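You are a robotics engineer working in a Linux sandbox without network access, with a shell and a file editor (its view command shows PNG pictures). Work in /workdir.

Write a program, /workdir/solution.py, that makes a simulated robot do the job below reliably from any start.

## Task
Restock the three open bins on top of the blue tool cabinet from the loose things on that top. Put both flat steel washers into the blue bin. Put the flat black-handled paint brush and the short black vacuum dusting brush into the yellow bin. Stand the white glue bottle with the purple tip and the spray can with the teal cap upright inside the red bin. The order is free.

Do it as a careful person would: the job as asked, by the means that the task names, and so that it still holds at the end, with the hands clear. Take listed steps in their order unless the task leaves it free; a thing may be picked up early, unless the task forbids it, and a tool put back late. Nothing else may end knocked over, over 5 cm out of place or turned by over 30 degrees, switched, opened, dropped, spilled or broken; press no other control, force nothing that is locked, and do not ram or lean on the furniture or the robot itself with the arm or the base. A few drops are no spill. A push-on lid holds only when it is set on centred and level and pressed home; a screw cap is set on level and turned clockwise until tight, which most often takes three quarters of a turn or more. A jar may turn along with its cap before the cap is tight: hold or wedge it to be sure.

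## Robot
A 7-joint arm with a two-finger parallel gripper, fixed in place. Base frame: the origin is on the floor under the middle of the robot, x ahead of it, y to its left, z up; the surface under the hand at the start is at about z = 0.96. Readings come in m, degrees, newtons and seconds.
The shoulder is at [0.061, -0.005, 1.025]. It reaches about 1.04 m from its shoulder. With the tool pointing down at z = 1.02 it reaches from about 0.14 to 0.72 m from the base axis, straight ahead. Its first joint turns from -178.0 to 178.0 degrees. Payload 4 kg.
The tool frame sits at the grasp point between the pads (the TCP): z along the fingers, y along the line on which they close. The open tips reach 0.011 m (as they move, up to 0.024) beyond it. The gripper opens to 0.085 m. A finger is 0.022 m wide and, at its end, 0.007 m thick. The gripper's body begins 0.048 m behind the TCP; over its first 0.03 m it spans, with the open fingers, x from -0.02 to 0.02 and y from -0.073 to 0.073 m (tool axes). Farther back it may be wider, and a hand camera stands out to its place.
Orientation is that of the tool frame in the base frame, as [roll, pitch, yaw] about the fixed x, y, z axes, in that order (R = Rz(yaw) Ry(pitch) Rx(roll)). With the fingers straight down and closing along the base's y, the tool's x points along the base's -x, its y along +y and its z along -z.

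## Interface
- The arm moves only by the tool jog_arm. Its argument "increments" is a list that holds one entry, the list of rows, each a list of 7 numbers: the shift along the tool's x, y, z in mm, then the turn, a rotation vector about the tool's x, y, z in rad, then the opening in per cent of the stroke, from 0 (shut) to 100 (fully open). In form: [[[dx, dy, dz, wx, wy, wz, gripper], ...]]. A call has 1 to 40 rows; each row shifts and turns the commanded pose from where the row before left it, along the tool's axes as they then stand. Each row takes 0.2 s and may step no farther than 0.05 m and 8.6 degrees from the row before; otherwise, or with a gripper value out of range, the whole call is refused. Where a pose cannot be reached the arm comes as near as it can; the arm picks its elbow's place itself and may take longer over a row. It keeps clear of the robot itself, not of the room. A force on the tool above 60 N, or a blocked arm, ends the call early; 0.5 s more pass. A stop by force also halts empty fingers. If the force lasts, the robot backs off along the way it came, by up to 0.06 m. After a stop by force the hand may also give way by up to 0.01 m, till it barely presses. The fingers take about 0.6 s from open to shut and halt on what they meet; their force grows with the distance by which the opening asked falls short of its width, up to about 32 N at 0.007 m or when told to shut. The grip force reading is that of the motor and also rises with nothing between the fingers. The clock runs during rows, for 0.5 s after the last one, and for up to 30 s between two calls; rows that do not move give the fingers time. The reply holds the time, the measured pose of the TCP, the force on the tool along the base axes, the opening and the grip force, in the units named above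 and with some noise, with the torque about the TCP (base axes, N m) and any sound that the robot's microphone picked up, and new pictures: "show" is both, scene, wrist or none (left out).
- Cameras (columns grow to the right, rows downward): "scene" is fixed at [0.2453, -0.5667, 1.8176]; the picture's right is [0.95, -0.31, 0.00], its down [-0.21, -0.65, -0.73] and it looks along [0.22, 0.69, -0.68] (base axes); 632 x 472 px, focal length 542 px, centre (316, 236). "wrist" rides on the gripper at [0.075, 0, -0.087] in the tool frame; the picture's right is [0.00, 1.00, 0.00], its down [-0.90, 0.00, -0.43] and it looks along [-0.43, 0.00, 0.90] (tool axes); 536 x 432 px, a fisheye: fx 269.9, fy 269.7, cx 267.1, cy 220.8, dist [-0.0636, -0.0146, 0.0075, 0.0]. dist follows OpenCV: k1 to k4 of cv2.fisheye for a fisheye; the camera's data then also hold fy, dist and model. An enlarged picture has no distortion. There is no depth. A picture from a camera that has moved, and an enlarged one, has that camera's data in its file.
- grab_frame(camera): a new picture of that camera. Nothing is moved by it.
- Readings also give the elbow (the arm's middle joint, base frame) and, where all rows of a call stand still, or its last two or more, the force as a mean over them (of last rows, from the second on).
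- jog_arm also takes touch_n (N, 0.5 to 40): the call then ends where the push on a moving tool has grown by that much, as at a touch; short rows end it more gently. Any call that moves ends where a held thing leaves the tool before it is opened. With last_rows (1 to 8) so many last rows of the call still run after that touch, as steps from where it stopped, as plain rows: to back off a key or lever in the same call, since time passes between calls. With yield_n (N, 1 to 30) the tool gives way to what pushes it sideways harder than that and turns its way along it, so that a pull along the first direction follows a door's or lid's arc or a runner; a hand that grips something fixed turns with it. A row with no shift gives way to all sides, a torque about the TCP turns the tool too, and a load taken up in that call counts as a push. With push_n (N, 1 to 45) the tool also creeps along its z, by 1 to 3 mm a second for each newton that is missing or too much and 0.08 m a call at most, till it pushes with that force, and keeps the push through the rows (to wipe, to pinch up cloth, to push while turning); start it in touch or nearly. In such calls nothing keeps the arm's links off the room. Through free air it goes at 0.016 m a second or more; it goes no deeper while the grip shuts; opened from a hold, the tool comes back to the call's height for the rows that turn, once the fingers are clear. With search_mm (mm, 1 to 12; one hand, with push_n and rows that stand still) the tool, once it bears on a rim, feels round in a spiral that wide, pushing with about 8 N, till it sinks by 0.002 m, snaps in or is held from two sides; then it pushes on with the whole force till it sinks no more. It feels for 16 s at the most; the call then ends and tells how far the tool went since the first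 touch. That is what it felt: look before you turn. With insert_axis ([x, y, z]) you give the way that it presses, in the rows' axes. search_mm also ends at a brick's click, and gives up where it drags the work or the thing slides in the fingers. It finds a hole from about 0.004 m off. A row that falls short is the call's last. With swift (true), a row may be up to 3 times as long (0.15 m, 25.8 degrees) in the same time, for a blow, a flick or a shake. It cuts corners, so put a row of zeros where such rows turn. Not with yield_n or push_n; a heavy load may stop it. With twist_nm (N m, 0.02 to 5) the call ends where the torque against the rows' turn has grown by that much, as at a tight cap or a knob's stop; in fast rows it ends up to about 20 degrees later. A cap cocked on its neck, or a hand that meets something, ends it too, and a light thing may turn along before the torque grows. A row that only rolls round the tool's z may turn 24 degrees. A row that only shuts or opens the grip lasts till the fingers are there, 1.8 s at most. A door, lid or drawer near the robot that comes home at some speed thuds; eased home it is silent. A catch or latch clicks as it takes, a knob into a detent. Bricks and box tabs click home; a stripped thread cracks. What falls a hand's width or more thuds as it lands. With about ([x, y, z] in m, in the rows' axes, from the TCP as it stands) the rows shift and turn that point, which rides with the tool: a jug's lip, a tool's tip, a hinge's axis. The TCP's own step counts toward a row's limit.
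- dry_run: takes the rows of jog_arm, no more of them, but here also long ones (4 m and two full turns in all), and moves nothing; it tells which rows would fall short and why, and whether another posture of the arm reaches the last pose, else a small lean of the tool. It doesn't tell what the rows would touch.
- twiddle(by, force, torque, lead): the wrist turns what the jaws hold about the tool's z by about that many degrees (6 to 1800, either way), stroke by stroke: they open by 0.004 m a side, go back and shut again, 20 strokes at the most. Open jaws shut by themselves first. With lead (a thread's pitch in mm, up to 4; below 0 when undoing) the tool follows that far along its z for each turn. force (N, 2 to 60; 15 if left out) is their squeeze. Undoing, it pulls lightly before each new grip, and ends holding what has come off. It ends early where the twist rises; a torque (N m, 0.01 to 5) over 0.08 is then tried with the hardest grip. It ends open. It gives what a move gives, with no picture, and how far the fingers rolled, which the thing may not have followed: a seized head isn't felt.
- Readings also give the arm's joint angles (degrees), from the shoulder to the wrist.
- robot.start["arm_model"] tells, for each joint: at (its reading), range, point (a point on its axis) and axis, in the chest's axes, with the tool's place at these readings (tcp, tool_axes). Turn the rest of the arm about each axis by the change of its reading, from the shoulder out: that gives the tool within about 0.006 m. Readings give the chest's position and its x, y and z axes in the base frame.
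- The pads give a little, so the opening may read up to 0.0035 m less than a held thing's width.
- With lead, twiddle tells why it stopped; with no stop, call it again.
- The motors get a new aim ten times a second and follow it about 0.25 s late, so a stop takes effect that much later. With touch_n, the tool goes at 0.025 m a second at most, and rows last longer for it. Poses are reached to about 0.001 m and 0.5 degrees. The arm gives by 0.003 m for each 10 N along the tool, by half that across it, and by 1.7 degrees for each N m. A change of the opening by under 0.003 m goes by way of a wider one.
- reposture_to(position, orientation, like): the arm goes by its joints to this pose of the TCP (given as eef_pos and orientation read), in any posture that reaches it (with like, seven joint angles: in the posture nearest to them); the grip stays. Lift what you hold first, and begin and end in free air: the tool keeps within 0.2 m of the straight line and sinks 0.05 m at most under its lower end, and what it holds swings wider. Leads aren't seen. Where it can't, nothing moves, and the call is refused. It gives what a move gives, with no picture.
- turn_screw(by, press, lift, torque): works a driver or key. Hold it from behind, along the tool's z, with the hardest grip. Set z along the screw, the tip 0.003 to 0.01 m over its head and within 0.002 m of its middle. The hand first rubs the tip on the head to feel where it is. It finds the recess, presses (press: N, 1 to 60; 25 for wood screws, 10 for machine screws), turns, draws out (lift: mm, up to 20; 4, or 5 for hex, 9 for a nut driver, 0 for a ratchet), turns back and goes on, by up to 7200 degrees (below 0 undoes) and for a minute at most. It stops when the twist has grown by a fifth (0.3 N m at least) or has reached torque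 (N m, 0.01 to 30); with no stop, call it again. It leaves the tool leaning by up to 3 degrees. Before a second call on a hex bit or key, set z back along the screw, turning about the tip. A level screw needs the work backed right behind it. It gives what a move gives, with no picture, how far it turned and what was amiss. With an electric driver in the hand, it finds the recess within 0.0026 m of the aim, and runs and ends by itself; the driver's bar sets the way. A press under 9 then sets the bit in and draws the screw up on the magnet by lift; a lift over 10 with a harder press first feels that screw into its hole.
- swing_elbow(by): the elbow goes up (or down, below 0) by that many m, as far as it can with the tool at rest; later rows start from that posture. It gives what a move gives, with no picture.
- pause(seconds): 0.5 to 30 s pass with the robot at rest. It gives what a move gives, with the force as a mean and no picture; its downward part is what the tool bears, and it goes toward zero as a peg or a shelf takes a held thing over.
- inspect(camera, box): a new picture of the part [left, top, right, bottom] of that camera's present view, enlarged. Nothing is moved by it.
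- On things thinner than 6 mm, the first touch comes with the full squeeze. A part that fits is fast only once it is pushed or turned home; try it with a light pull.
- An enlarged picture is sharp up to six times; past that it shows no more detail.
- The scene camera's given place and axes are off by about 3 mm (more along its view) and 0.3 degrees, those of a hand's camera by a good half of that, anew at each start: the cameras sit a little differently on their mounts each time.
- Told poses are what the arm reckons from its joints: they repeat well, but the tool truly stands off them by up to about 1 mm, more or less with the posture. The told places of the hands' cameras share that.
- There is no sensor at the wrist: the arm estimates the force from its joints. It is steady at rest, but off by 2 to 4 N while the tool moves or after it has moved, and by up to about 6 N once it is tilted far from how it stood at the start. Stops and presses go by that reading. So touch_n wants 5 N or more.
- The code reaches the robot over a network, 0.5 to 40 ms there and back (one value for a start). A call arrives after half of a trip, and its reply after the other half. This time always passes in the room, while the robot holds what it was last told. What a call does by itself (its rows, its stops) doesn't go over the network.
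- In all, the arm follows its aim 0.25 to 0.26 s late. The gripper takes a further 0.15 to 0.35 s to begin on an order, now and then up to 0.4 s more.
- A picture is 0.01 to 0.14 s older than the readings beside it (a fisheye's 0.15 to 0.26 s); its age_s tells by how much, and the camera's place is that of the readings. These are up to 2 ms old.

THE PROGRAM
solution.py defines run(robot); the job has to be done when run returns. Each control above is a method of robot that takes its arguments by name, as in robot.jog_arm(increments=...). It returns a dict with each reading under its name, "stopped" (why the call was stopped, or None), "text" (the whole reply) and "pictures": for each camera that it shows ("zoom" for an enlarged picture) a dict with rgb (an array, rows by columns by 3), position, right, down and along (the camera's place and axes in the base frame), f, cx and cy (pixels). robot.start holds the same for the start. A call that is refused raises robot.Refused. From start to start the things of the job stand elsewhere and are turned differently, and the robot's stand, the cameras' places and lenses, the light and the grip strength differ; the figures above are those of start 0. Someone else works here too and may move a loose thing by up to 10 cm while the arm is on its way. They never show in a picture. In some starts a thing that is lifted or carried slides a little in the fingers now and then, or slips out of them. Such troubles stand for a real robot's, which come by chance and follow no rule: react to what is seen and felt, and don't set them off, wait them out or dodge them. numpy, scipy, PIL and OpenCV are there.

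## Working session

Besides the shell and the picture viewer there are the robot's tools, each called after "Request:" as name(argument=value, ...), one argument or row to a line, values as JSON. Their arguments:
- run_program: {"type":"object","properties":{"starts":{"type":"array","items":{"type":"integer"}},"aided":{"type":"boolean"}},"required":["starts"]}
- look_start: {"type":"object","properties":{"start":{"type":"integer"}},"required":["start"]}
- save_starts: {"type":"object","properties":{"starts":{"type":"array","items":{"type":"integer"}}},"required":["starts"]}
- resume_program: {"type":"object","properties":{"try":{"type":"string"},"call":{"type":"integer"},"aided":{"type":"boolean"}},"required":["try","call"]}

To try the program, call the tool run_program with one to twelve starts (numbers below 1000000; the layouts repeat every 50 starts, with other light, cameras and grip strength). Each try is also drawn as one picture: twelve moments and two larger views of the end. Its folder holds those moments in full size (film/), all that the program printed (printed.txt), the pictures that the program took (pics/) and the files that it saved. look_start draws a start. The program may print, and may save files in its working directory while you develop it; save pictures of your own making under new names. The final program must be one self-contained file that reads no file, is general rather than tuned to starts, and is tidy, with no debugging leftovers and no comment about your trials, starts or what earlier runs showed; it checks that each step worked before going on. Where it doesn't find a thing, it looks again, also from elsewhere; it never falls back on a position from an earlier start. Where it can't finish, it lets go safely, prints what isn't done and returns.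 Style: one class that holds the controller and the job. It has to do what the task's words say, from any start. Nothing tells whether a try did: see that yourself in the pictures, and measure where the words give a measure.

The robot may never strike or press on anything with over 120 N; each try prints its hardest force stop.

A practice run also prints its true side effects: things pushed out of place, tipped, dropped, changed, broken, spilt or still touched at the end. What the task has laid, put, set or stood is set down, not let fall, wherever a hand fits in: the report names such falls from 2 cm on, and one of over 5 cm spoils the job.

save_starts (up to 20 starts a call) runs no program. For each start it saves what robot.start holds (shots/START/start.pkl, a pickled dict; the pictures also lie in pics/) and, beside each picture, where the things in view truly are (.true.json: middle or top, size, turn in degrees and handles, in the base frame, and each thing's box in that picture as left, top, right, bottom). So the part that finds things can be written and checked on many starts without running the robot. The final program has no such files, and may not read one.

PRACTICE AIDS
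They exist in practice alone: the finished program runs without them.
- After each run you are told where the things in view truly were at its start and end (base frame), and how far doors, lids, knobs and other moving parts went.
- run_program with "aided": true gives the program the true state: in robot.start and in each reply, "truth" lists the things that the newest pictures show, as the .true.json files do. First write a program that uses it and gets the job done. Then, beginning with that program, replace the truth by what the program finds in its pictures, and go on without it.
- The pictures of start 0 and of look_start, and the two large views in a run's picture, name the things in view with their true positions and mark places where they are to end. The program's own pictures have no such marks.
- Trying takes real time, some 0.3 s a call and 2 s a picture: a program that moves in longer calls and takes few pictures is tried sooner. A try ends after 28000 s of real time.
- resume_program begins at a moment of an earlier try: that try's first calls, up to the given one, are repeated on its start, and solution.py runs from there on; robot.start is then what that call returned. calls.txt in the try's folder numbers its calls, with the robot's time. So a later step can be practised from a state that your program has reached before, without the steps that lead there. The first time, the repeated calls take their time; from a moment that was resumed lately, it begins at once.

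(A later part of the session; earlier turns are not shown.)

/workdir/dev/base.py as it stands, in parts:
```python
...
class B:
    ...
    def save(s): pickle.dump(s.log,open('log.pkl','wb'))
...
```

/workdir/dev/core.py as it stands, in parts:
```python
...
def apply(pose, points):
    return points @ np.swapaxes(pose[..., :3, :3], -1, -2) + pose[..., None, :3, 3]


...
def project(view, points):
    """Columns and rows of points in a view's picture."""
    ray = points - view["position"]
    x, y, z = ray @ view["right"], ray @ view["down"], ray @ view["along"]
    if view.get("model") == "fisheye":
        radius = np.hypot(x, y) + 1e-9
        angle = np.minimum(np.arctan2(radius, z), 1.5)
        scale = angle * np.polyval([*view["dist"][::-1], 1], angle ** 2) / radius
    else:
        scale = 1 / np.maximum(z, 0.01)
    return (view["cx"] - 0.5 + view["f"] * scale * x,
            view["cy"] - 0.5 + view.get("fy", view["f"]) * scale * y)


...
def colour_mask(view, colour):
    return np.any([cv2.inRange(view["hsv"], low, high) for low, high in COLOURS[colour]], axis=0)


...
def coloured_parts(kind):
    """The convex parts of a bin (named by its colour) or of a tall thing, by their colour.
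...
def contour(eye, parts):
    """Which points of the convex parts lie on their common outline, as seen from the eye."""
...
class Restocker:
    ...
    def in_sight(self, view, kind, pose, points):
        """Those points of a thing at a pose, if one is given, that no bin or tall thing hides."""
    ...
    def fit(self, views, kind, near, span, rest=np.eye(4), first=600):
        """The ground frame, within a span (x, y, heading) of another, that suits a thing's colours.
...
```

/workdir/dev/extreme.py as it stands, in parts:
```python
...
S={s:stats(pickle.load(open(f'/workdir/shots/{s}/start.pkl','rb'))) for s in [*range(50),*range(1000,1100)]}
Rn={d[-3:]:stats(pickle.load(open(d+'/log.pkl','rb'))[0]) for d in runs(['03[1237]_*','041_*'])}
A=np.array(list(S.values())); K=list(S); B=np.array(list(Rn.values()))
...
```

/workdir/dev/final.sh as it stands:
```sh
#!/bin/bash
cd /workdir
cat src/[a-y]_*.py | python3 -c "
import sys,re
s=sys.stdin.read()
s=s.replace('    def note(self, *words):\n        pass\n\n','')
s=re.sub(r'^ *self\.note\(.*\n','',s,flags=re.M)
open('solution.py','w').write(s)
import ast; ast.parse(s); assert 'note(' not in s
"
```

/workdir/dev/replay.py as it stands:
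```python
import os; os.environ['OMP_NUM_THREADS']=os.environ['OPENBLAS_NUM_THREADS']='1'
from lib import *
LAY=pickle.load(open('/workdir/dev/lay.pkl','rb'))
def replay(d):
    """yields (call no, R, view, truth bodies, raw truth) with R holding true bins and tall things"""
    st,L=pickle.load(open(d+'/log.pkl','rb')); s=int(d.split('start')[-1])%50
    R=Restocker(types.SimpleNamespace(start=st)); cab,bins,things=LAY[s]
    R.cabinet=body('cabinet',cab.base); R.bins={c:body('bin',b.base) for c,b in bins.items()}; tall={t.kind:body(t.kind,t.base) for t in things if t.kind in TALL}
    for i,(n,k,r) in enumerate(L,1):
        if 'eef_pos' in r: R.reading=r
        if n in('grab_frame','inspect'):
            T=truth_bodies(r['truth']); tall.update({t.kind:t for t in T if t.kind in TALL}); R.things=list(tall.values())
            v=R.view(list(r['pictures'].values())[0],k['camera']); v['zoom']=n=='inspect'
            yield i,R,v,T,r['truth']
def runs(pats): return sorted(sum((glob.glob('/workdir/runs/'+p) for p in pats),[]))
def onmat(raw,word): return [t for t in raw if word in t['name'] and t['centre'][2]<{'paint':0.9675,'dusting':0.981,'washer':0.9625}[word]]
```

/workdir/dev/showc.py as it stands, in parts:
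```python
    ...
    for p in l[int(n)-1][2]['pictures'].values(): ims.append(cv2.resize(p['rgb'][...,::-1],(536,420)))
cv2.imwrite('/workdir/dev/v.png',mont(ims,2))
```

```bash
cd /workdir; python3 - <<'E'
import glob,re
for d in sorted(glob.glob('runs/047_*')):
    L=open(d+'/notes.txt').read().split('\n'); m={}; last={}
    for l in L:
        a=re.search(r'\] flat (.*?) (None|red|blue|yellow) \[([\d.]+)',l)
        if a: last[a[1]]=(a[1][:5]+('' if a[2]=='None' else '_in'),float(a[3]))
        a=re.search(r'\] (again|ADD) (washer|paint brush|dusting brush) \[.*0\.96(4?)\]',l)
        if a and (a[1]=='again' or a[3]): k,v=last[a[2]]; m[k]=min(m.get(k,1),v)
        a=re.search(r'\] (tall|refit) (.*) ([\d.]+)$',l)
        if a: m[a[2][:5]]=max(m.get(a[2][:5],0),float(a[3]))
    print(d[14:],' '.join(f'{k}={v:.2f}' for k,v in sorted(m.items())),'doubts',sum('DOUBT' in l for l in L))
E
dev/final.sh; wc -l solution.py; awk 'length>100' solution.py | head; grep -n -i -E "truth|aided|debug|trial|open\(|note\(|start [0-9]" solution.py | head; python3 -c "import solution"; cp solution.py dev/final_v2.py
```

```text
1016 blue=0.19 dusti=0.65 dusti_in=0.78 glue =0.57 paint=0.65 paint_in=0.92 red=0.29 spray=0.34 washe=0.92 washe_in=0.99 yello=0.27 doubts 1
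1020 blue=0.20 dusti=0.79 dusti_in=0.89 glue =0.23 paint=0.51 paint_in=0.93 red=0.37 spray=0.36 washe=0.94 washe_in=0.99 yello=0.51 doubts 2
1034 blue=0.23 dusti=0.73 dusti_in=0.81 glue =0.34 paint=0.48 paint_in=0.92 red=0.28 spray=0.30 washe=0.87 washe_in=0.98 yello=0.14 doubts 0
1038 blue=0.15 dusti=0.75 dusti_in=0.77 glue =1.25 paint=0.54 paint_in=0.89 red=0.23 spray=0.40 washe=0.91 washe_in=0.98 yello=0.17 doubts 2
1067 blue=0.26 dusti=0.72 dusti_in=0.87 glue =0.24 paint=0.60 paint_in=0.93 red=0.33 spray=0.27 washe=0.95 washe_in=0.98 yello=0.18 doubts 0
1093 blue=0.23 dusti=0.68 dusti_in=0.85 glue =0.21 paint=0.61 paint_in=0.91 red=0.23 spray=0.22 washe=0.95 washe_in=0.98 yello=0.21 doubts 1
17 blue=0.27 dusti=0.79 dusti_in=0.87 glue =0.25 paint=0.67 paint_in=0.93 red=0.23 spray=0.33 washe=0.95 washe_in=0.98 yello=0.23 doubts 1
30 blue=0.24 dusti=0.72 dusti_in=0.78 glue =0.22 paint=0.63 paint_in=0.92 red=0.34 spray=0.33 washe=0.92 washe_in=0.82 yello=0.17 doubts 2
4 blue=0.26 dusti=0.75 dusti_in=0.83 glue =0.24 paint=0.49 paint_in=0.92 red=0.27 spray=0.31 washe=0.89 washe_in=0.97 yello=0.19 doubts 1
1359 solution.py
```

```bash
cd /workdir; python3 - <<'E'
import sys,re; sys.path.insert(0,'dev')
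from replay import *
from PIL import Image
ims=[]
for d,pat,lim,cols in (('1038',r'tall glue bottle ([\d.]+)',0.6,('purple','white')),('1016',r'tall glue bottle ([\d.]+)',0.5,('purple','white')),('1020',r'refit yellow ([\d.]+)',0.45,('yellow','red'))):
    d='/workdir/runs/047_start'+d; want=[]
    for l in open(d+'/notes.txt'):
        a=re.match(r"#(\d+) grab_frame \{'camera': 'wrist",l)
        if a: n=int(a[1])
        a=re.search(pat,l)
        if a: print(d[-4:],n,a[1],end='; ')
        if a and float(a[1])>lim: want.append(n)
    for i,R,v,T,raw in replay(d):
        if i in want[:1]:
            rgb=v['rgb'].copy(); m=rgb.copy(); m[colour_mask(v,cols[0])]=(255,0,255); m[colour_mask(v,cols[1])]=(0,255,0); m[v['hidden']]//=2
            ims.append(np.vstack([rgb,m])); break
Image.fromarray(np.hstack(ims)).save('dev/v.png')
E
```

```text
1038 17 0.302; 1038 62 0.085; 1038 66 0.136; 1038 69 1.245; 1038 74 0.085; 1038 93 0.12; 1016 18 0.575; 1016 61 0.075; 1016 65 0.081; 1016 68 0.173; 1016 82 0.115; 1020 31 0.34; 1020 119 0.471; 1020 146 0.508; 
```

View /workdir/dev/v.png

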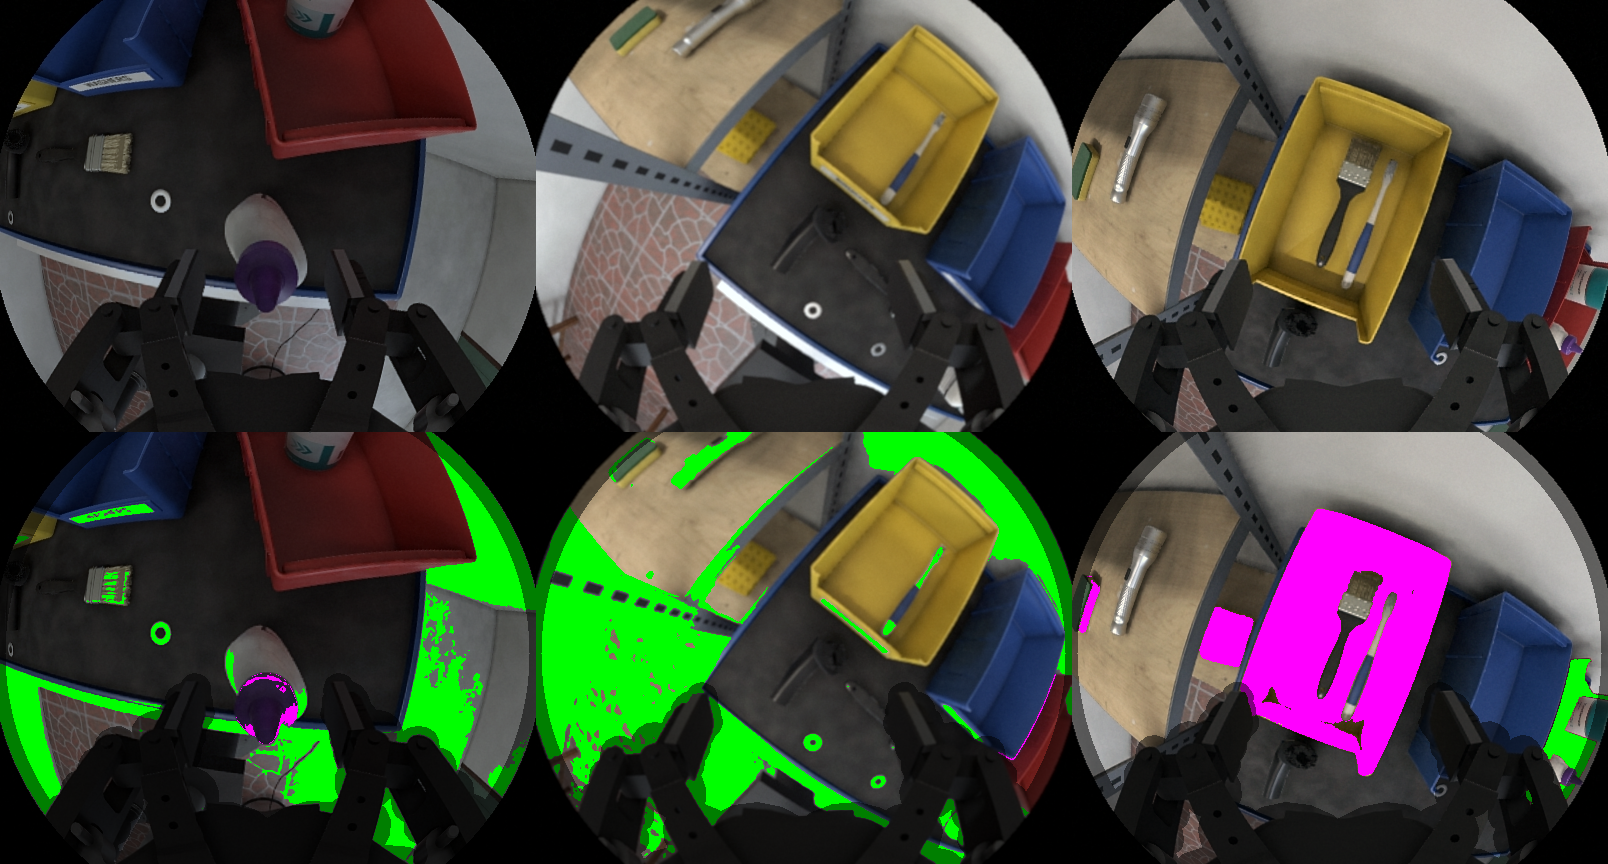

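```bash
cd /workdir; python3 - <<'E'
import sys,re; sys.path.insert(0,'dev')
from replay import *
from PIL import Image
import collections
M=collections.defaultdict(list); F=[]
for d in runs(['03[1237]_*','04[017]_*']):
    for l in open(d+'/notes.txt'):
        a=re.search(r'refit (\w+) ([\d.]+)',l)
        if a: M[a[1]].append((float(a[2]),d[14:17]+d[-4:]))
        a=re.search(r'\] bin (\w+) \[(.*)\]',l)
        if a: F.append(sorted(eval(a[2])[:4]))
for c,v in M.items(): print(c,np.percentile([x[0] for x in v],[50,90,99]).round(2),sorted(v)[-4:])
print(np.percentile(F,[5,50,95],axis=0))
ims=[]
for i,R,v,T,raw in replay('/workdir/runs/047_start1020'):
    if i in (146,147): ims.append(v)
    if i==147: break
base,mf=R.fit(ims,'yellow',R.bins['yellow'].base,(0.015,0.015,0.1)); print(mf,(base-R.bins['yellow'].base)[:2,3],[R.fit([v],'yellow',base,(0.015,0.015,0.1))[1] for v in ims])
parts=coloured_parts('yellow')['yellow']; W=Image.new('RGB',(1500,750))
for k,v in enumerate(ims):
    pts=R.in_sight(v,'yellow',base,np.vstack(parts)[contour(v['position'],[apply(base,p) for p in parts])]); u,w=project(v,apply(base,pts))
    m=v['rgb'].copy(); m[colour_mask(v,'yellow')]=(255,200,255); m[v['hidden']]//=2
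    m[w.round().astype(int).clip(0,431),u.round().astype(int).clip(0,535)]=(255,0,0); h=0.65*max(np.ptp(u),np.ptp(w))
    W.paste(Image.fromarray(m).crop((u.mean()-h,w.mean()-h,u.mean()+h,w.mean()+h)).resize((750,750),0),(750*k,0))
W.save('dev/v.png')
E
```

```text
red [0.23 0.31 0.38] [(0.373, '0471020'), (0.384, '040t215'), (0.385, '033t190'), (0.423, '037t208')]
blue [0.21 0.27 0.32] [(0.322, '037t208'), (0.323, '041t228'), (0.329, '032t178'), (0.335, '037t208')]
yellow [0.18 0.36 0.49] [(0.478, '037t208'), (0.508, '0471020'), (0.543, '032t178'), (0.565, '032t178')]
[[0.15   0.27   0.49   0.51  ]
 [0.28   0.37   0.63   0.72  ]
 [0.4445 0.5545 0.78   0.84  ]]
0.3145251624893436 [ 0.00101132 -0.00218773] [np.float64(0.19937199979049633), np.float64(0.4101855772144811)]
```

View /workdir/dev/v.png

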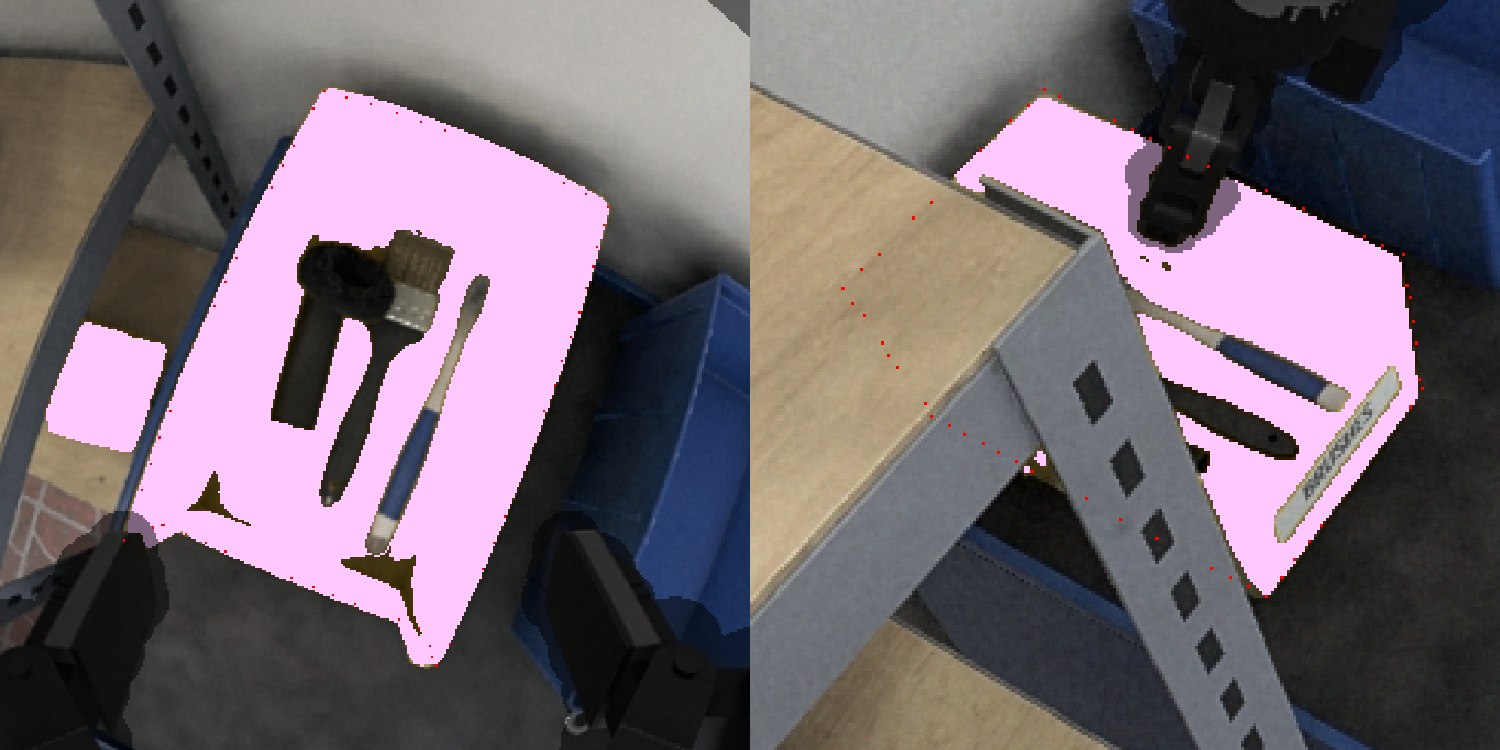

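```bash
cd /workdir; ls; ls dev; wc -l src/*.py solution.py; cat dev/final.sh
```

```text
dev
pics
runs
shots
solution.py
src
start0
avg.py
base.py
binviews.pkl
build.sh
cast.py
core.py
draw.py
ed.py
el.py
ev.py
exp.py
extreme.py
feat.py
final.sh
final_v1.py
final_v2.py
lastzoom.py
lay.pkl
lean.py
lib.py
ls.py
ls2.py
m.py
m_scene_0.png
m_scene_18.png
m_scene_27.png
m_scene_36.png
m_scene_45.png
m_scene_9.png
m_wrist_0.png
m_wrist_18.png
m_wrist_27.png
m_wrist_36.png
m_wrist_45.png
m_wrist_9.png
mkbin.py
mklay.py
mksag.py
mont.py
o2.py
o3.py
ortho.py
ov.py
replay.py
sag.pkl
sb.py
showc.py
t1.py
t2.py
tail_can.py
tail_carry.py
tail_drag.py
tail_fall.py
tail_gap.py
tail_inbin.py
tail_lean.py
tail_log.py
tail_truth.py
tail_wash.py
tbin.py
tf.py
tgap.py
tinbin.py
tplan.py
tr.py
traise.py
tround.py
tround2.py
tsag.py
twb.py
v.png
wa.py
wb.py
wg.py
wims.pkl
wstat.py
zs.py
   391 src/a_head.py
   306 src/b_see.py
   167 src/c_look.py
   234 src/d_plan.py
    87 src/e_move.py
   197 src/f_job.py
  1359 solution.py
  2741 total
#!/bin/bash
cd /workdir
cat src/[a-y]_*.py | python3 -c "
import sys,re
s=sys.stdin.read()
s=s.replace('    def note(self, *words):\n        pass\n\n','')
s=re.sub(r'^ *self\.note\(.*\n','',s,flags=re.M)
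open('solution.py','w').write(s)
import ast; ast.parse(s); assert 'note(' not in s
"
```

```bash
cd /workdir; sed -n 1,480p solution.py
```

```text
"""Restock the three bins on the tool cabinet from the loose things on its top.

Lengths are in metres, angles in radians, and poses are 4 x 4 matrices in the base frame.
Most helpers work on whole batches of poses, so that plans and fits can be found by sampling.
"""
from collections import namedtuple
from contextlib import suppress
from types import SimpleNamespace

import cv2
import numpy as np
from scipy import fft
from scipy.ndimage import map_coordinates
from scipy.spatial.transform import Rotation

TOP = 0.96                    # height of the mat on the cabinet
BIN_FLOOR = 0.004             # height of a bin's floor above the mat
BIN_ROOM = (0.110, 0.068)     # half length and half width of a bin's floor
MAT = (0.223, 0.334)          # half depth and half width of the mat
STROKE = 0.085
FAR = 0.09                    # nothing farther off than this matters for clearance
HOVER = 0.06                  # the last look at a thing is taken this far before the grip
LIFT = 0.03                   # the hold is checked at this height
NEAR = 0.025                  # the last stretch of setting down goes straight down
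WORST = 30                    # a plan that costs more is too tight to be carried out
ATTEMPTS = 6                  # for each thing
CAMERA = np.array([0.075, 0, -0.087])
DOWN = np.diag([1.0, -1.0, -1.0, 1.0])

# A shape is a list of solids: middle x, y, z, half sizes x, y, z, and a radius added in x and y.
# A bin's x runs from its low front to its back. The cabinet has its rim, the wall and the shelf.
SHAPES = {
    "cabinet": [(-0.227, 0, 0, 0.004, 0.342, 0.012, 0), (0.227, 0, 0, 0.004, 0.342, 0.012, 0),
                (0, -0.338, 0, 0.231, 0.004, 0.012, 0), (0, 0.338, 0, 0.231, 0.004, 0.012, 0),
                (0.44, 0, 0.5, 0.2, 1.0, 0.6, 0), (0, 0.565, 0.5, 0.3, 0.2, 0.6, 0)],
    "bin": [(0, -0.073, 0.0625, 0.1175, 0.002, 0.0625, 0),
            (0, 0.073, 0.0625, 0.1175, 0.002, 0.0625, 0),
            (0.112, 0, 0.0625, 0.006, 0.075, 0.0625, 0),
            (-0.114, 0, 0.035, 0.0035, 0.075, 0.035, 0),
            (-0.114, -0.069, 0.0625, 0.0035, 0.006, 0.0625, 0),
            (-0.114, 0.069, 0.0625, 0.0035, 0.006, 0.0625, 0)],
    "spray can": [(0, 0, 0.088, 0, 0, 0.088, 0.033)],
    "glue bottle": [(0, 0, 0.054, 0, 0, 0.054, 0.033), (0, 0, 0.115, 0, 0, 0.007, 0.024),
                    (0, 0, 0.136, 0, 0, 0.014, 0.0145), (0, 0, 0.162, 0, 0, 0.013, 0.006)],
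    "paint brush": [(-0.035, 0, 0.006, 0.045, 0, 0.006, 0.0095),
                    (0.058, 0, 0.006, 0.038, 0.021, 0.006, 0)],
    "dusting brush": [(0, 0, -0.015, 0, 0, 0.041, 0.0145), (0.0155, 0, 0.039, 0, 0, 0.019, 0.023)],
    "washer": [(0, 0, 0.0013, 0, 0, 0.0013, 0.012)],
}

# For each kind of thing, in the order of work: its bin, how many there are, its width where it is
# gripped and the least that reads as a hold, the openings with which the fingers come, squeeze and
# go, the pitch and roll of the tool that it bears, and how far back from its middle it is gripped.
# The can is taken aslant, to reach its body below the push-on cap. A washer is squeezed lightly,
# or it springs out from between the fingertips.
Handling = namedtuple("Handling", "bin count width least come squeeze go pitch roll span")
JOB = {
    "spray can": Handling("red", 1, 0.066, 0.05, 0.085, [0], 0.08, (0.85, 1.15), 0, 0),
    "glue bottle": Handling("red", 1, 0.0285, 0.019, 0.06, [0], 0.052, (-0.3, 0.9), 0, 0),
    "paint brush": Handling("yellow", 1, 0.016, 0.007, 0.036, [0], 0.025, (-0.5, 0.7), 0, -0.07),
    "dusting brush": Handling("yellow", 1, 0.029, 0.019, 0.052, [0], 0.038, (-0.5, 0.7), 0.4,
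                              -0.04),
    "washer": Handling("blue", 2, 0.024, 0.0224, 0.038, [0.0255, 0.0215], 0.03, (0, 0), 0, 0),
}
TINTS = {"red": (1, -0.5, -0.5), "blue": (-1, 0, 1), "yellow": (0.5, 0.5, -1)}
BINS = tuple(TINTS)
TALL = {"spray can": 0.033, "glue bottle": 0.021}     # height of the axis when it lies
MIDDLE = 0.088                                        # half the height of either

# For the flat things: the height of the outline and of the top, and the least score of a sighting
# on the mat and in a bin.
Flat = namedtuple("Flat", "outline top on_mat in_bin")
FLAT = {"washer": Flat(0.002, 0.0025, 0.7, 0.7), "paint brush": Flat(0.008, 0.011, 0.47, 0.63),
        "dusting brush": Flat(0.018, 0.033, 0.62, 0.67)}

# The choices in setting down, lowest and highest: x and y in the bin, the tool's yaw, its added
# lean in x and y, the gap left below, and the shift in x and y and the outward lean above the bin.
PLACING = np.array([(-0.09, -0.05, -2.6, -0.6, -0.6, 0, -0.12, -0.08, 0),
                    (0.09, 0.05, 2.6, 0.6, 0.6, 0.016, 0.04, 0.08, 0.5)])

# The choices in standing a fallen thing up: the tool's pitch, and the turn and shift of the foot.
RAISING = np.array([(-1.4, -3, -0.12, -0.12), (1.4, 3, 0.12, 0.12)])

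# Colours as ranges of OpenCV's hue, saturation and value.
COLOURS = {
    "red": [((0, 105, 28), (9, 255, 255)), ((162, 105, 28), (180, 255, 255))],
    "yellow": [((17, 115, 70), (34, 255, 255))],
    "blue": [((101, 80, 35), (122, 255, 255))],
    "teal": [((76, 80, 45), (98, 255, 255))],
    "purple": [((125, 65, 55), (152, 255, 255))],
    "white": [((0, 0, 105), (180, 70, 255))],
    "label": [((0, 0, 85), (180, 80, 255)), ((76, 60, 45), (98, 255, 255))],
}


def shift(x=0.0, y=0.0, z=0.0):
    step = np.stack(np.broadcast_arrays(x, y, z), -1)
    pose = np.tile(np.eye(4), step.shape[:-1] + (1, 1))
    pose[..., :3, 3] = step
    return pose


def turn(x=0.0, y=0.0, z=0.0):
    vector = np.stack(np.broadcast_arrays(x, y, z), -1)
    pose = np.tile(np.eye(4), vector.shape[:-1] + (1, 1))
    matrix = Rotation.from_rotvec(vector.reshape(-1, 3)).as_matrix()
    pose[..., :3, :3] = matrix.reshape(vector.shape[:-1] + (3, 3))
    return pose


def lean(x, y):
    """The turn that swings what points down toward the level direction (x, y), by its length."""
    return turn(y, -x)


def ground(x, y, heading, height=0.0):
    return shift(x, y, TOP + height) @ turn(z=heading)


def heading_of(pose):
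    return np.arctan2(pose[..., 1, 0], pose[..., 0, 0])


def wrap(angle):
    return (angle + np.pi) % (2 * np.pi) - np.pi


def tool_pose(reading):
    pose = shift(*reading["eef_pos"])
    pose[:3, :3] = Rotation.from_euler("xyz", reading["orientation"], degrees=True).as_matrix()
    return pose


def to_pose(vector):
    x, y, z, lean_x, lean_y, yaw = np.moveaxis(vector, -1, 0)
    return shift(x, y, z) @ lean(lean_x, lean_y) @ turn(z=yaw) @ DOWN


def to_vector(pose):
    """A tool pose as its place, its lean in x and y, and its yaw, which is least facing outward."""
    (x, y, z), finger = np.moveaxis(pose[..., :3, 3], -1, 0), np.moveaxis(pose[..., :3, 2], -1, 0)
    leaning = finger[:2] / np.sinc(np.arccos(np.clip(-finger[2], -1, 1)) / np.pi)
    azimuth = np.arctan2(y, x)
    yaw = azimuth + wrap(heading_of(lean(*-leaning) @ pose) - azimuth)
    return np.stack([x, y, z, *leaning, yaw], -1)


def between(start, end, count):
    """Poses on the straight ways from each start to its end."""
    start, end = to_vector(start), to_vector(end)
    end[..., 5] = start[..., 5] + wrap(end[..., 5] - start[..., 5])
    return to_pose(np.linspace(start, end, count, axis=-2))


def with_approaches(ways):
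    """Ways of the tool, with the poses by which it comes to their start and leaves their end."""
    ends = ways[:, [0, -1]]
    return np.concatenate([ways, ends @ shift(z=-HOVER / 2), ends @ shift(z=-HOVER)], 1)


def apart(first, second):
    """How far two poses are apart, a turn counted at an arm of 0.12 m."""
    difference = (first - second)[..., :3, :] * (0.085, 0.085, 0.085, 1)
    return np.linalg.norm(difference, axis=(-2, -1))


def apply(pose, points):
    return points @ np.swapaxes(pose[..., :3, :3], -1, -2) + pose[..., None, :3, 3]


def over(value, limit, scale):
    """A penalty that is nil up to the limit and one at a scale beyond it."""
    return (np.maximum(value - limit, 0) / scale) ** 2


def ring(radius, z, count=16):
    angle = np.arange(count) * 2 * np.pi / count
    return np.column_stack([radius * np.cos(angle), radius * np.sin(angle), np.full(count, z)])


def along(corners, step):
    """Evenly spaced points on a line through the corners."""
    corners = np.array(corners, float)
    way = np.r_[0, np.cumsum(np.linalg.norm(np.diff(corners, axis=0), axis=1))]
    at = np.linspace(0, way[-1], max(2, round(way[-1] / step) + 1))
    return np.column_stack([np.interp(at, way, column) for column in corners.T])


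def skin(solids):
    """Points spread over the sides of a shape."""
    points = []
    for x, y, z, half_x, half_y, half_z, radius in solids:
        circle = apply(turn(z=np.pi / 16), ring(1, 0))
        edge = np.sign(circle) * (half_x, half_y, 0) + radius * circle
        edge = along([*edge, edge[0]], 0.012)[:-1] + (x, y, z)
        spiral = np.tile(edge, (int(np.ceil(half_z / 0.03 - 0.25)), 1))
        spiral[:, 2] += np.linspace(-half_z, half_z, len(spiral))
        points += [edge - (0, 0, half_z), spiral, edge + (0, 0, half_z)]
    return np.vstack(points)


def body(kind, base, rest=np.eye(4), solids=None):
    """A thing: its level frame on what it rests on, and how its shape lies in that frame."""
    return SimpleNamespace(kind=kind, base=base, rest=rest, solids=solids or SHAPES[kind])


def is_fallen(thing):
    return thing.kind in TALL and thing.rest[2, 2] < 0.5


def aside(first, second):
    """The level distance between two frames."""
    return np.linalg.norm((first - second)[..., :2, 3], axis=-1)


def distance(points, bodies):
    """Signed distance from each point to the nearest of the bodies, up to FAR."""
    flat = np.ascontiguousarray(points.reshape(-1, 3).T, np.float32)
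    nearest = np.full(flat.shape[1], FAR, np.float32)
    for thing in bodies:
        solids = np.array(thing.solids, np.float32)
        inverse = np.linalg.inv(thing.base @ thing.rest).astype(np.float32)
        local = inverse[:3, :3] @ flat + inverse[:3, 3:]
        extent = solids[:, 3:6] + solids[:, 6:] + 0.07
        low, high = (solids[:, :3] - extent).min(0), (solids[:, :3] + extent).max(0)
        near = np.flatnonzero(((local > low[:, None]) & (local < high[:, None])).all(0))
        local, best = local[:, near], nearest[near]
        for solid in solids:
            x, y, z = np.abs(local - solid[:3, None]) - solid[3:6, None]
            best = np.minimum(best, corner_distance(corner_distance(x, y) - solid[6], z))
        nearest[near] = best
    return nearest.reshape(points.shape[:-1])


def corner_distance(a, b):
    return np.sqrt(np.maximum(a, 0) ** 2 + np.maximum(b, 0) ** 2) + np.minimum(np.maximum(a, b), 0)


def tip_reach(width):
    """How far the fingertips stand beyond the TCP: they swing on links as they open."""
    return np.sqrt(0.0572 ** 2 - (width / 2 - 0.0059) ** 2) - 0.033


def tip_corners(width):
    return np.array([(x, side * (width / 2 + y), tip_reach(width))
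                     for x in (-0.011, 0.011) for y in (0, 0.007) for side in (-1, 1)])


def hand_balls(width):
    """Fingers, gripper, cameras and wrist as balls (x, y, z, radius) in the tool frame."""
    inner, tip = 500 * width, 1000 * tip_reach(width)
    knuckle = (np.interp(width, (0, 0.03, 0.06, STROKE), (56, 60.5, 62.5, 62)), -63 - 295 * width)
    finger = [(x, inner + 3.5, tip - 4, 4.5) for x in (-7, 0, 7)]
    finger += [(x, inner + 6.5, tip - z, 7) for x in (-4, 4) for z in (12, 23, 34)]
    outer_link = along([(inner + 24, tip - 50), knuckle], 12)
    inner_link = along([(inner + 7, tip - 45), (13, -78)], 19)
    links = [(x, y, z, 7) for x in (-7.5, 7.5) for y, z in outer_link]
    links += [(x, y, z, 7) for x in (-13, 13) for y, z in inner_link]
    palm = [(0, 12, -63, 16), (0, 27, -83, 17),
            (-47, 10, -91, 9), (-47, 10, -112, 10), (-39, 10, -91, 9)]
    cameras = [(84, 7, -90, 8), (91, 7, -103, 8), (71, 7, -96, 8), (78, 7, -109, 8),
               (64, 34, -152, 14), (64, 12, -152, 14), (44, 34, -152, 14)]
    wrist = [(*point, 8) for point in ring(30, -110, 14)]
    wrist += [(58, 0, -112, 7), (45, 0, -118, 7), (0, 0, -310, 50)]
    wrist += [(0, 0, z, 39) for z in (-138, -160, -190, -220, -250, -280)]
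    side = np.array(finger + links + palm + cameras)
    return np.vstack([side, side * (1, -1, 1, 1), wrist]) / 1000


def project(view, points):
    """Columns and rows of points in a view's picture."""
    ray = points - view["position"]
    x, y, z = ray @ view["right"], ray @ view["down"], ray @ view["along"]
    if view.get("model") == "fisheye":
        radius = np.hypot(x, y) + 1e-9
        angle = np.minimum(np.arctan2(radius, z), 1.5)
        scale = angle * np.polyval([*view["dist"][::-1], 1], angle ** 2) / radius
    else:
        scale = 1 / np.maximum(z, 0.01)
    return (view["cx"] - 0.5 + view["f"] * scale * x,
            view["cy"] - 0.5 + view.get("fy", view["f"]) * scale * y)


def sample(view, image, points, outside=0.0):
    column, row = project(view, points)
    return map_coordinates(image, [row, column], order=1, cval=outside, output=np.float32)


def colour_cast(picture):
    """The tint that the light and the camera give to grey, which most of the room is."""
    pixels = cv2.blur(picture["rgb"], (5, 5)).reshape(-1, 3)
    pixels = pixels[pixels.min(1) > 25]
    return np.median(pixels / pixels.mean(1, keepdims=True), axis=0)


def colour_mask(view, colour):
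    return np.any([cv2.inRange(view["hsv"], low, high) for low, high in COLOURS[colour]], axis=0)


def disc(radius):
    return cv2.getStructuringElement(cv2.MORPH_ELLIPSE, (2 * radius + 1,) * 2)


def grow(mask, pixels):
    return cv2.dilate(mask.astype(np.uint8), disc(pixels)) > 0


def coloured_parts(kind):
    """The convex parts of a bin (named by its colour) or of a tall thing, by their colour.

    The first colour is the one whose outline shows sharply.
    """
    if kind == "spray can":
        cap = [ring(0.033, z, 30) for z in (0.131, 0.15, 0.17)] + [ring(0.029, 0.1755, 30)]
        return {"teal": [np.vstack(cap)],
                "label": [ring(0.031, z, 12) for z in (0.008, 0.05, 0.09)]}
    if kind == "glue bottle":
        collar = [ring(0.0143, z, 20) for z in (0.134, 0.141, 0.149)]
        nozzle = [ring(0.007, 0.153, 8), ring(0.005, 0.164, 8), ring(0.003, 0.175, 8)]
        return {"purple": [np.vstack(collar), np.vstack(nozzle)],
                "white": [ring(0.017, 0.092), ring(0.014, 0.108)]}
    high = np.array([(-0.1165, 0.075, 0.125), (0.1165, 0.075, 0.125), (-0.116, 0.073, 0.069)])
    low = np.array([(-0.113, 0.071, 0.001), (0.113, 0.071, 0.001)])
    mirror = np.array((1, -1, 1))
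    side = np.array([high[0], high[1], low[1], low[0]])
    walls = [side, side * mirror, [high[1], high[1] * mirror, low[1] * mirror, low[1]],
             [high[2], high[2] * mirror, low[0] * mirror, low[0]], [*low, *low[::-1] * mirror]]
    return {kind: [np.vstack([along([wall[i - 1], wall[i]], 0.012) for i in range(4)])
                   for wall in walls]}


def contour(eye, parts):
    """Which points of the convex parts lie on their common outline, as seen from the eye."""
    sight = np.vstack(parts).mean(0) - eye
    across = np.linalg.svd(sight[None])[2][1:]
    canvas, drawn = np.zeros((1000, 1000), np.uint8), []
    for part in parts:
        ray = part - eye
        flat = ray @ across.T * (sight @ sight / np.maximum(ray @ sight, 1e-4))[:, None]
        drawn.append(np.int32(np.clip(1500 * flat + 500, 2, 997)))
        cv2.fillConvexPoly(canvas, cv2.convexHull(drawn[-1]), 1)
    column, row = np.vstack(drawn).T
    return grow(canvas == 0, 1)[row, column]


def lying(height, roll=0.0):
    """The rest of a shape whose z runs along the ground frame's x at this height."""
    return shift(z=height) @ turn(x=roll) @ turn(y=np.pi / 2)


def outlines(kind, on_mat):
    """For each way that a flat thing can lie: its rest, and its outline as seen from above.

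    An outline is a list of (line, shade). The thing is on the left of each line, and the shade
    tells how much brighter it is there. In a bin it is not brightness but greyness that counts.
    """
    circle = ring(1, 0, 24)[[*range(24), 0], :2]
    if kind == "washer":
        return [(np.eye(4), [(0.012 * circle, 1), (0.0065 * circle[::-1], 1.5)])]
    if kind == "paint brush":
        side = np.array([(0.029, 0.02), (0.021, 0.012), (0.008, 0.0065), (-0.01, 0.0065),
                         (-0.06, 0.009), (-0.083, 0.0065)])
        inner, edge, outer = ([*half, *half[::-1] * (1, -1)]
                              for half in (side + (0, by) for by in (-0.002, 0, 0.0015)))
        ferrule = [(0.057, -0.021), (0.057, 0.021), (0.0305, 0.021), (0.0305, -0.021),
                   (0.057, -0.021)]
        bristles = [(0.057, -0.021), (0.092, -0.022), (0.092, 0.022), (0.057, 0.021)]
        return [(np.eye(4), [(outer, -0.4), (inner, 0.4), (ferrule, 1), (bristles, 0.7)] if on_mat
                 else [([*edge, *bristles, edge[0]], 1)])]
    tube = [(0.016, 0.0145), (-0.055, 0.0135), (-0.055, -0.0135), (0.016, -0.0145)]
    arc = circle[[*range(16, 24), *range(9)]] * (0.021, 0.027)
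    dark = -1 if on_mat else 1
    return [(lying(0.018, roll), [(tube, dark), (arc + (0.039, 0.0155 * np.sin(roll)), 0.6 * dark)])
            for roll in (-1.9, 1.9, np.pi)]


def stencil(outline):
    """An outline as weighted points, x + iy: on its edge with their normals, and inside it."""
    grid = np.mgrid[-0.09:0.1:0.004, -0.046:0.05:0.004].reshape(2, -1).T
    edge, normals, tones = [], [], np.zeros(len(grid))
    for line, shade in outline:
        inside = [cv2.pointPolygonTest(np.float32(line), point, True) > 0.001 for point in grid]
        line = along(line, 0.002) @ (1, 1j)
        edge += [*(line[1:] + line[:-1]) / 2]
        normals += [*1j * np.diff(line) * shade]
        tones[inside] += shade * np.sign((line[:-1].conj() @ line[1:]).imag)
    return SimpleNamespace(edge=np.array(edge), normals=normals / np.abs(normals).sum(),
                           fill=grid[tones != 0] @ (1, 1j),
                           tones=tones[tones != 0] / np.abs(tones).sum())


class Restocker:
    """Finds the things, plans grips and ways that keep clear, and does and checks the job."""

    def __init__(self, robot):
        self.robot = robot
        self.reading = robot.start
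        self.aim = self.pose
        self.opening = STROKE
        self.random = np.random.default_rng(0)
        model = robot.start["arm_model"]
        joints = np.array(model["point"])
        self.shoulder = robot.start["chest position"] + np.r_[joints[0, :2], joints[1, 2]]
        self.links = np.linalg.norm(np.diff([*joints[[1, 3, 5]], model["tcp"]], axis=0), axis=1)
        self.casts = {camera: colour_cast(robot.start["pictures"][camera])
                      for camera in ("scene", "wrist")}
        self.cabinet = None
        self.bins = {}
        self.contents = {colour: [] for colour in BINS}     # what lay in the bins beforehand
        self.things = []                                    # the things of the job, as last seen
        self.stowed = []                                    # where they were set down in the bins
        self.held = None
        self.guard = {}                                     # options that make travel wary

    def minimise(self, cost, low, high, first=600, rounds=10, batch=150, seeds=()):
        """Search a box of parameters for the least cost, in ever finer steps round the best."""
        low, high = np.array(low, float), np.array(high, float)
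        share = self.random.beta(1.5, 1.5, (first, len(low)))
        tried = np.vstack([*seeds, low + share * (high - low)])
        costs = cost(tried)
        for spread, keep in zip(np.geomspace(0.12, 0.003, rounds), np.geomspace(20, 3, rounds)):
            best = np.argsort(costs)[:round(keep)]
            steps = self.random.normal(0, spread, (batch, len(low))) * (high - low)
            steps *= self.random.random(steps.shape) < max(0.35, 2.5 / len(low))
            fresh = np.clip(tried[self.random.choice(best, batch)] + steps, low, high)
            tried, costs = np.vstack([tried[best], fresh]), np.r_[costs[best], cost(fresh)]
        return tried[costs.argmin()], costs.min()

    # ---------------------------------------------------------------- seeing

    def view(self, picture, camera):
        """A picture with its true colours and the pixels that the arm or the lens's rim hides."""
        view = dict(picture, on_hand=camera == "wrist")
        view["rgb"] = np.uint8(np.clip(picture["rgb"] / self.casts[camera] + 0.5, 0, 255))
        view["hsv"] = cv2.cvtColor(cv2.GaussianBlur(view["rgb"], (0, 0), 0.7), cv2.COLOR_RGB2HSV)
        hidden = np.zeros(view["rgb"].shape[:2], np.uint8)
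        if view.get("model") == "fisheye":
            hidden[:] = 1
            centre = round(view["cx"]), round(view["cy"])
            cv2.circle(hidden, centre, round(0.97 * view["f"]), 0, -1)
        balls = hand_balls(self.reading["gripper_width"])
        forearm = apply(self.pose, np.array([(0, 0, -self.links[2]), (0, 0, -0.2)]))
        arm = [self.shoulder - (0, 0, 0.3), self.shoulder, self.reading["elbow"], *forearm]
        for middle, radius in [*zip(apply(self.pose, balls[:, :3]), balls[:, 3] + 0.003),
                               *((point, 0.075) for point in along(arm, 0.03))]:
            ray = middle - view["position"]
            if ray @ view["along"] > 0.03:
                across = np.linalg.svd(ray[None])[2][1:]
                edge = np.column_stack(project(view, middle + ring(radius, 0)[:, :2] @ across))
                cv2.fillConvexPoly(hidden, cv2.convexHull(edge.round().astype(np.int32)), 1)
        return dict(view, hidden=hidden > 0)

    @staticmethod
    def beyond(view, colour, points):
        """By how many pixels points lie outside a colour (inside: below 0; hidden: NaN)."""
        if colour not in view:
            mask = colour_mask(view, colour).astype(np.uint8)
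            gap = (cv2.distanceTransform(1 - mask, cv2.DIST_L2, 3) + mask - 0.5
                   - cv2.distanceTransform(mask, cv2.DIST_L2, 3))
            view[colour] = np.where(view["hidden"], np.float32(np.nan), gap.clip(-99, 99))
        return sample(view, view[colour], points, np.nan)

    def in_sight(self, view, kind, pose, points):
        """Those points of a thing at a pose, if one is given, that no bin or tall thing hides."""
        if pose is None:
            return points
        rays = view["position"] - apply(pose, points)
        rays *= np.minimum(0.35 / np.linalg.norm(rays, axis=1, keepdims=True), 1)
        way = apply(pose, points) + np.linspace(0, 1, 60)[:, None, None] * rays
        others = self.bins | {thing.kind: thing for thing in self.things if thing.kind in TALL}
        if self.held:
            others["held"] = body(self.held.kind, self.pose @ self.held.base, self.held.rest)
        others.pop(kind, None)
        return points[distance(way, others.values()).min(0) > 0.003]

    def marks(self, views, kind, pose=None):
        """For each view and each colour of a thing, the points where that colour should show."""
        return [(view, colour, self.in_sight(view, kind, pose, np.vstack(parts)[::3]))
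                for colour, parts in coloured_parts(kind).items() for view in views]
```

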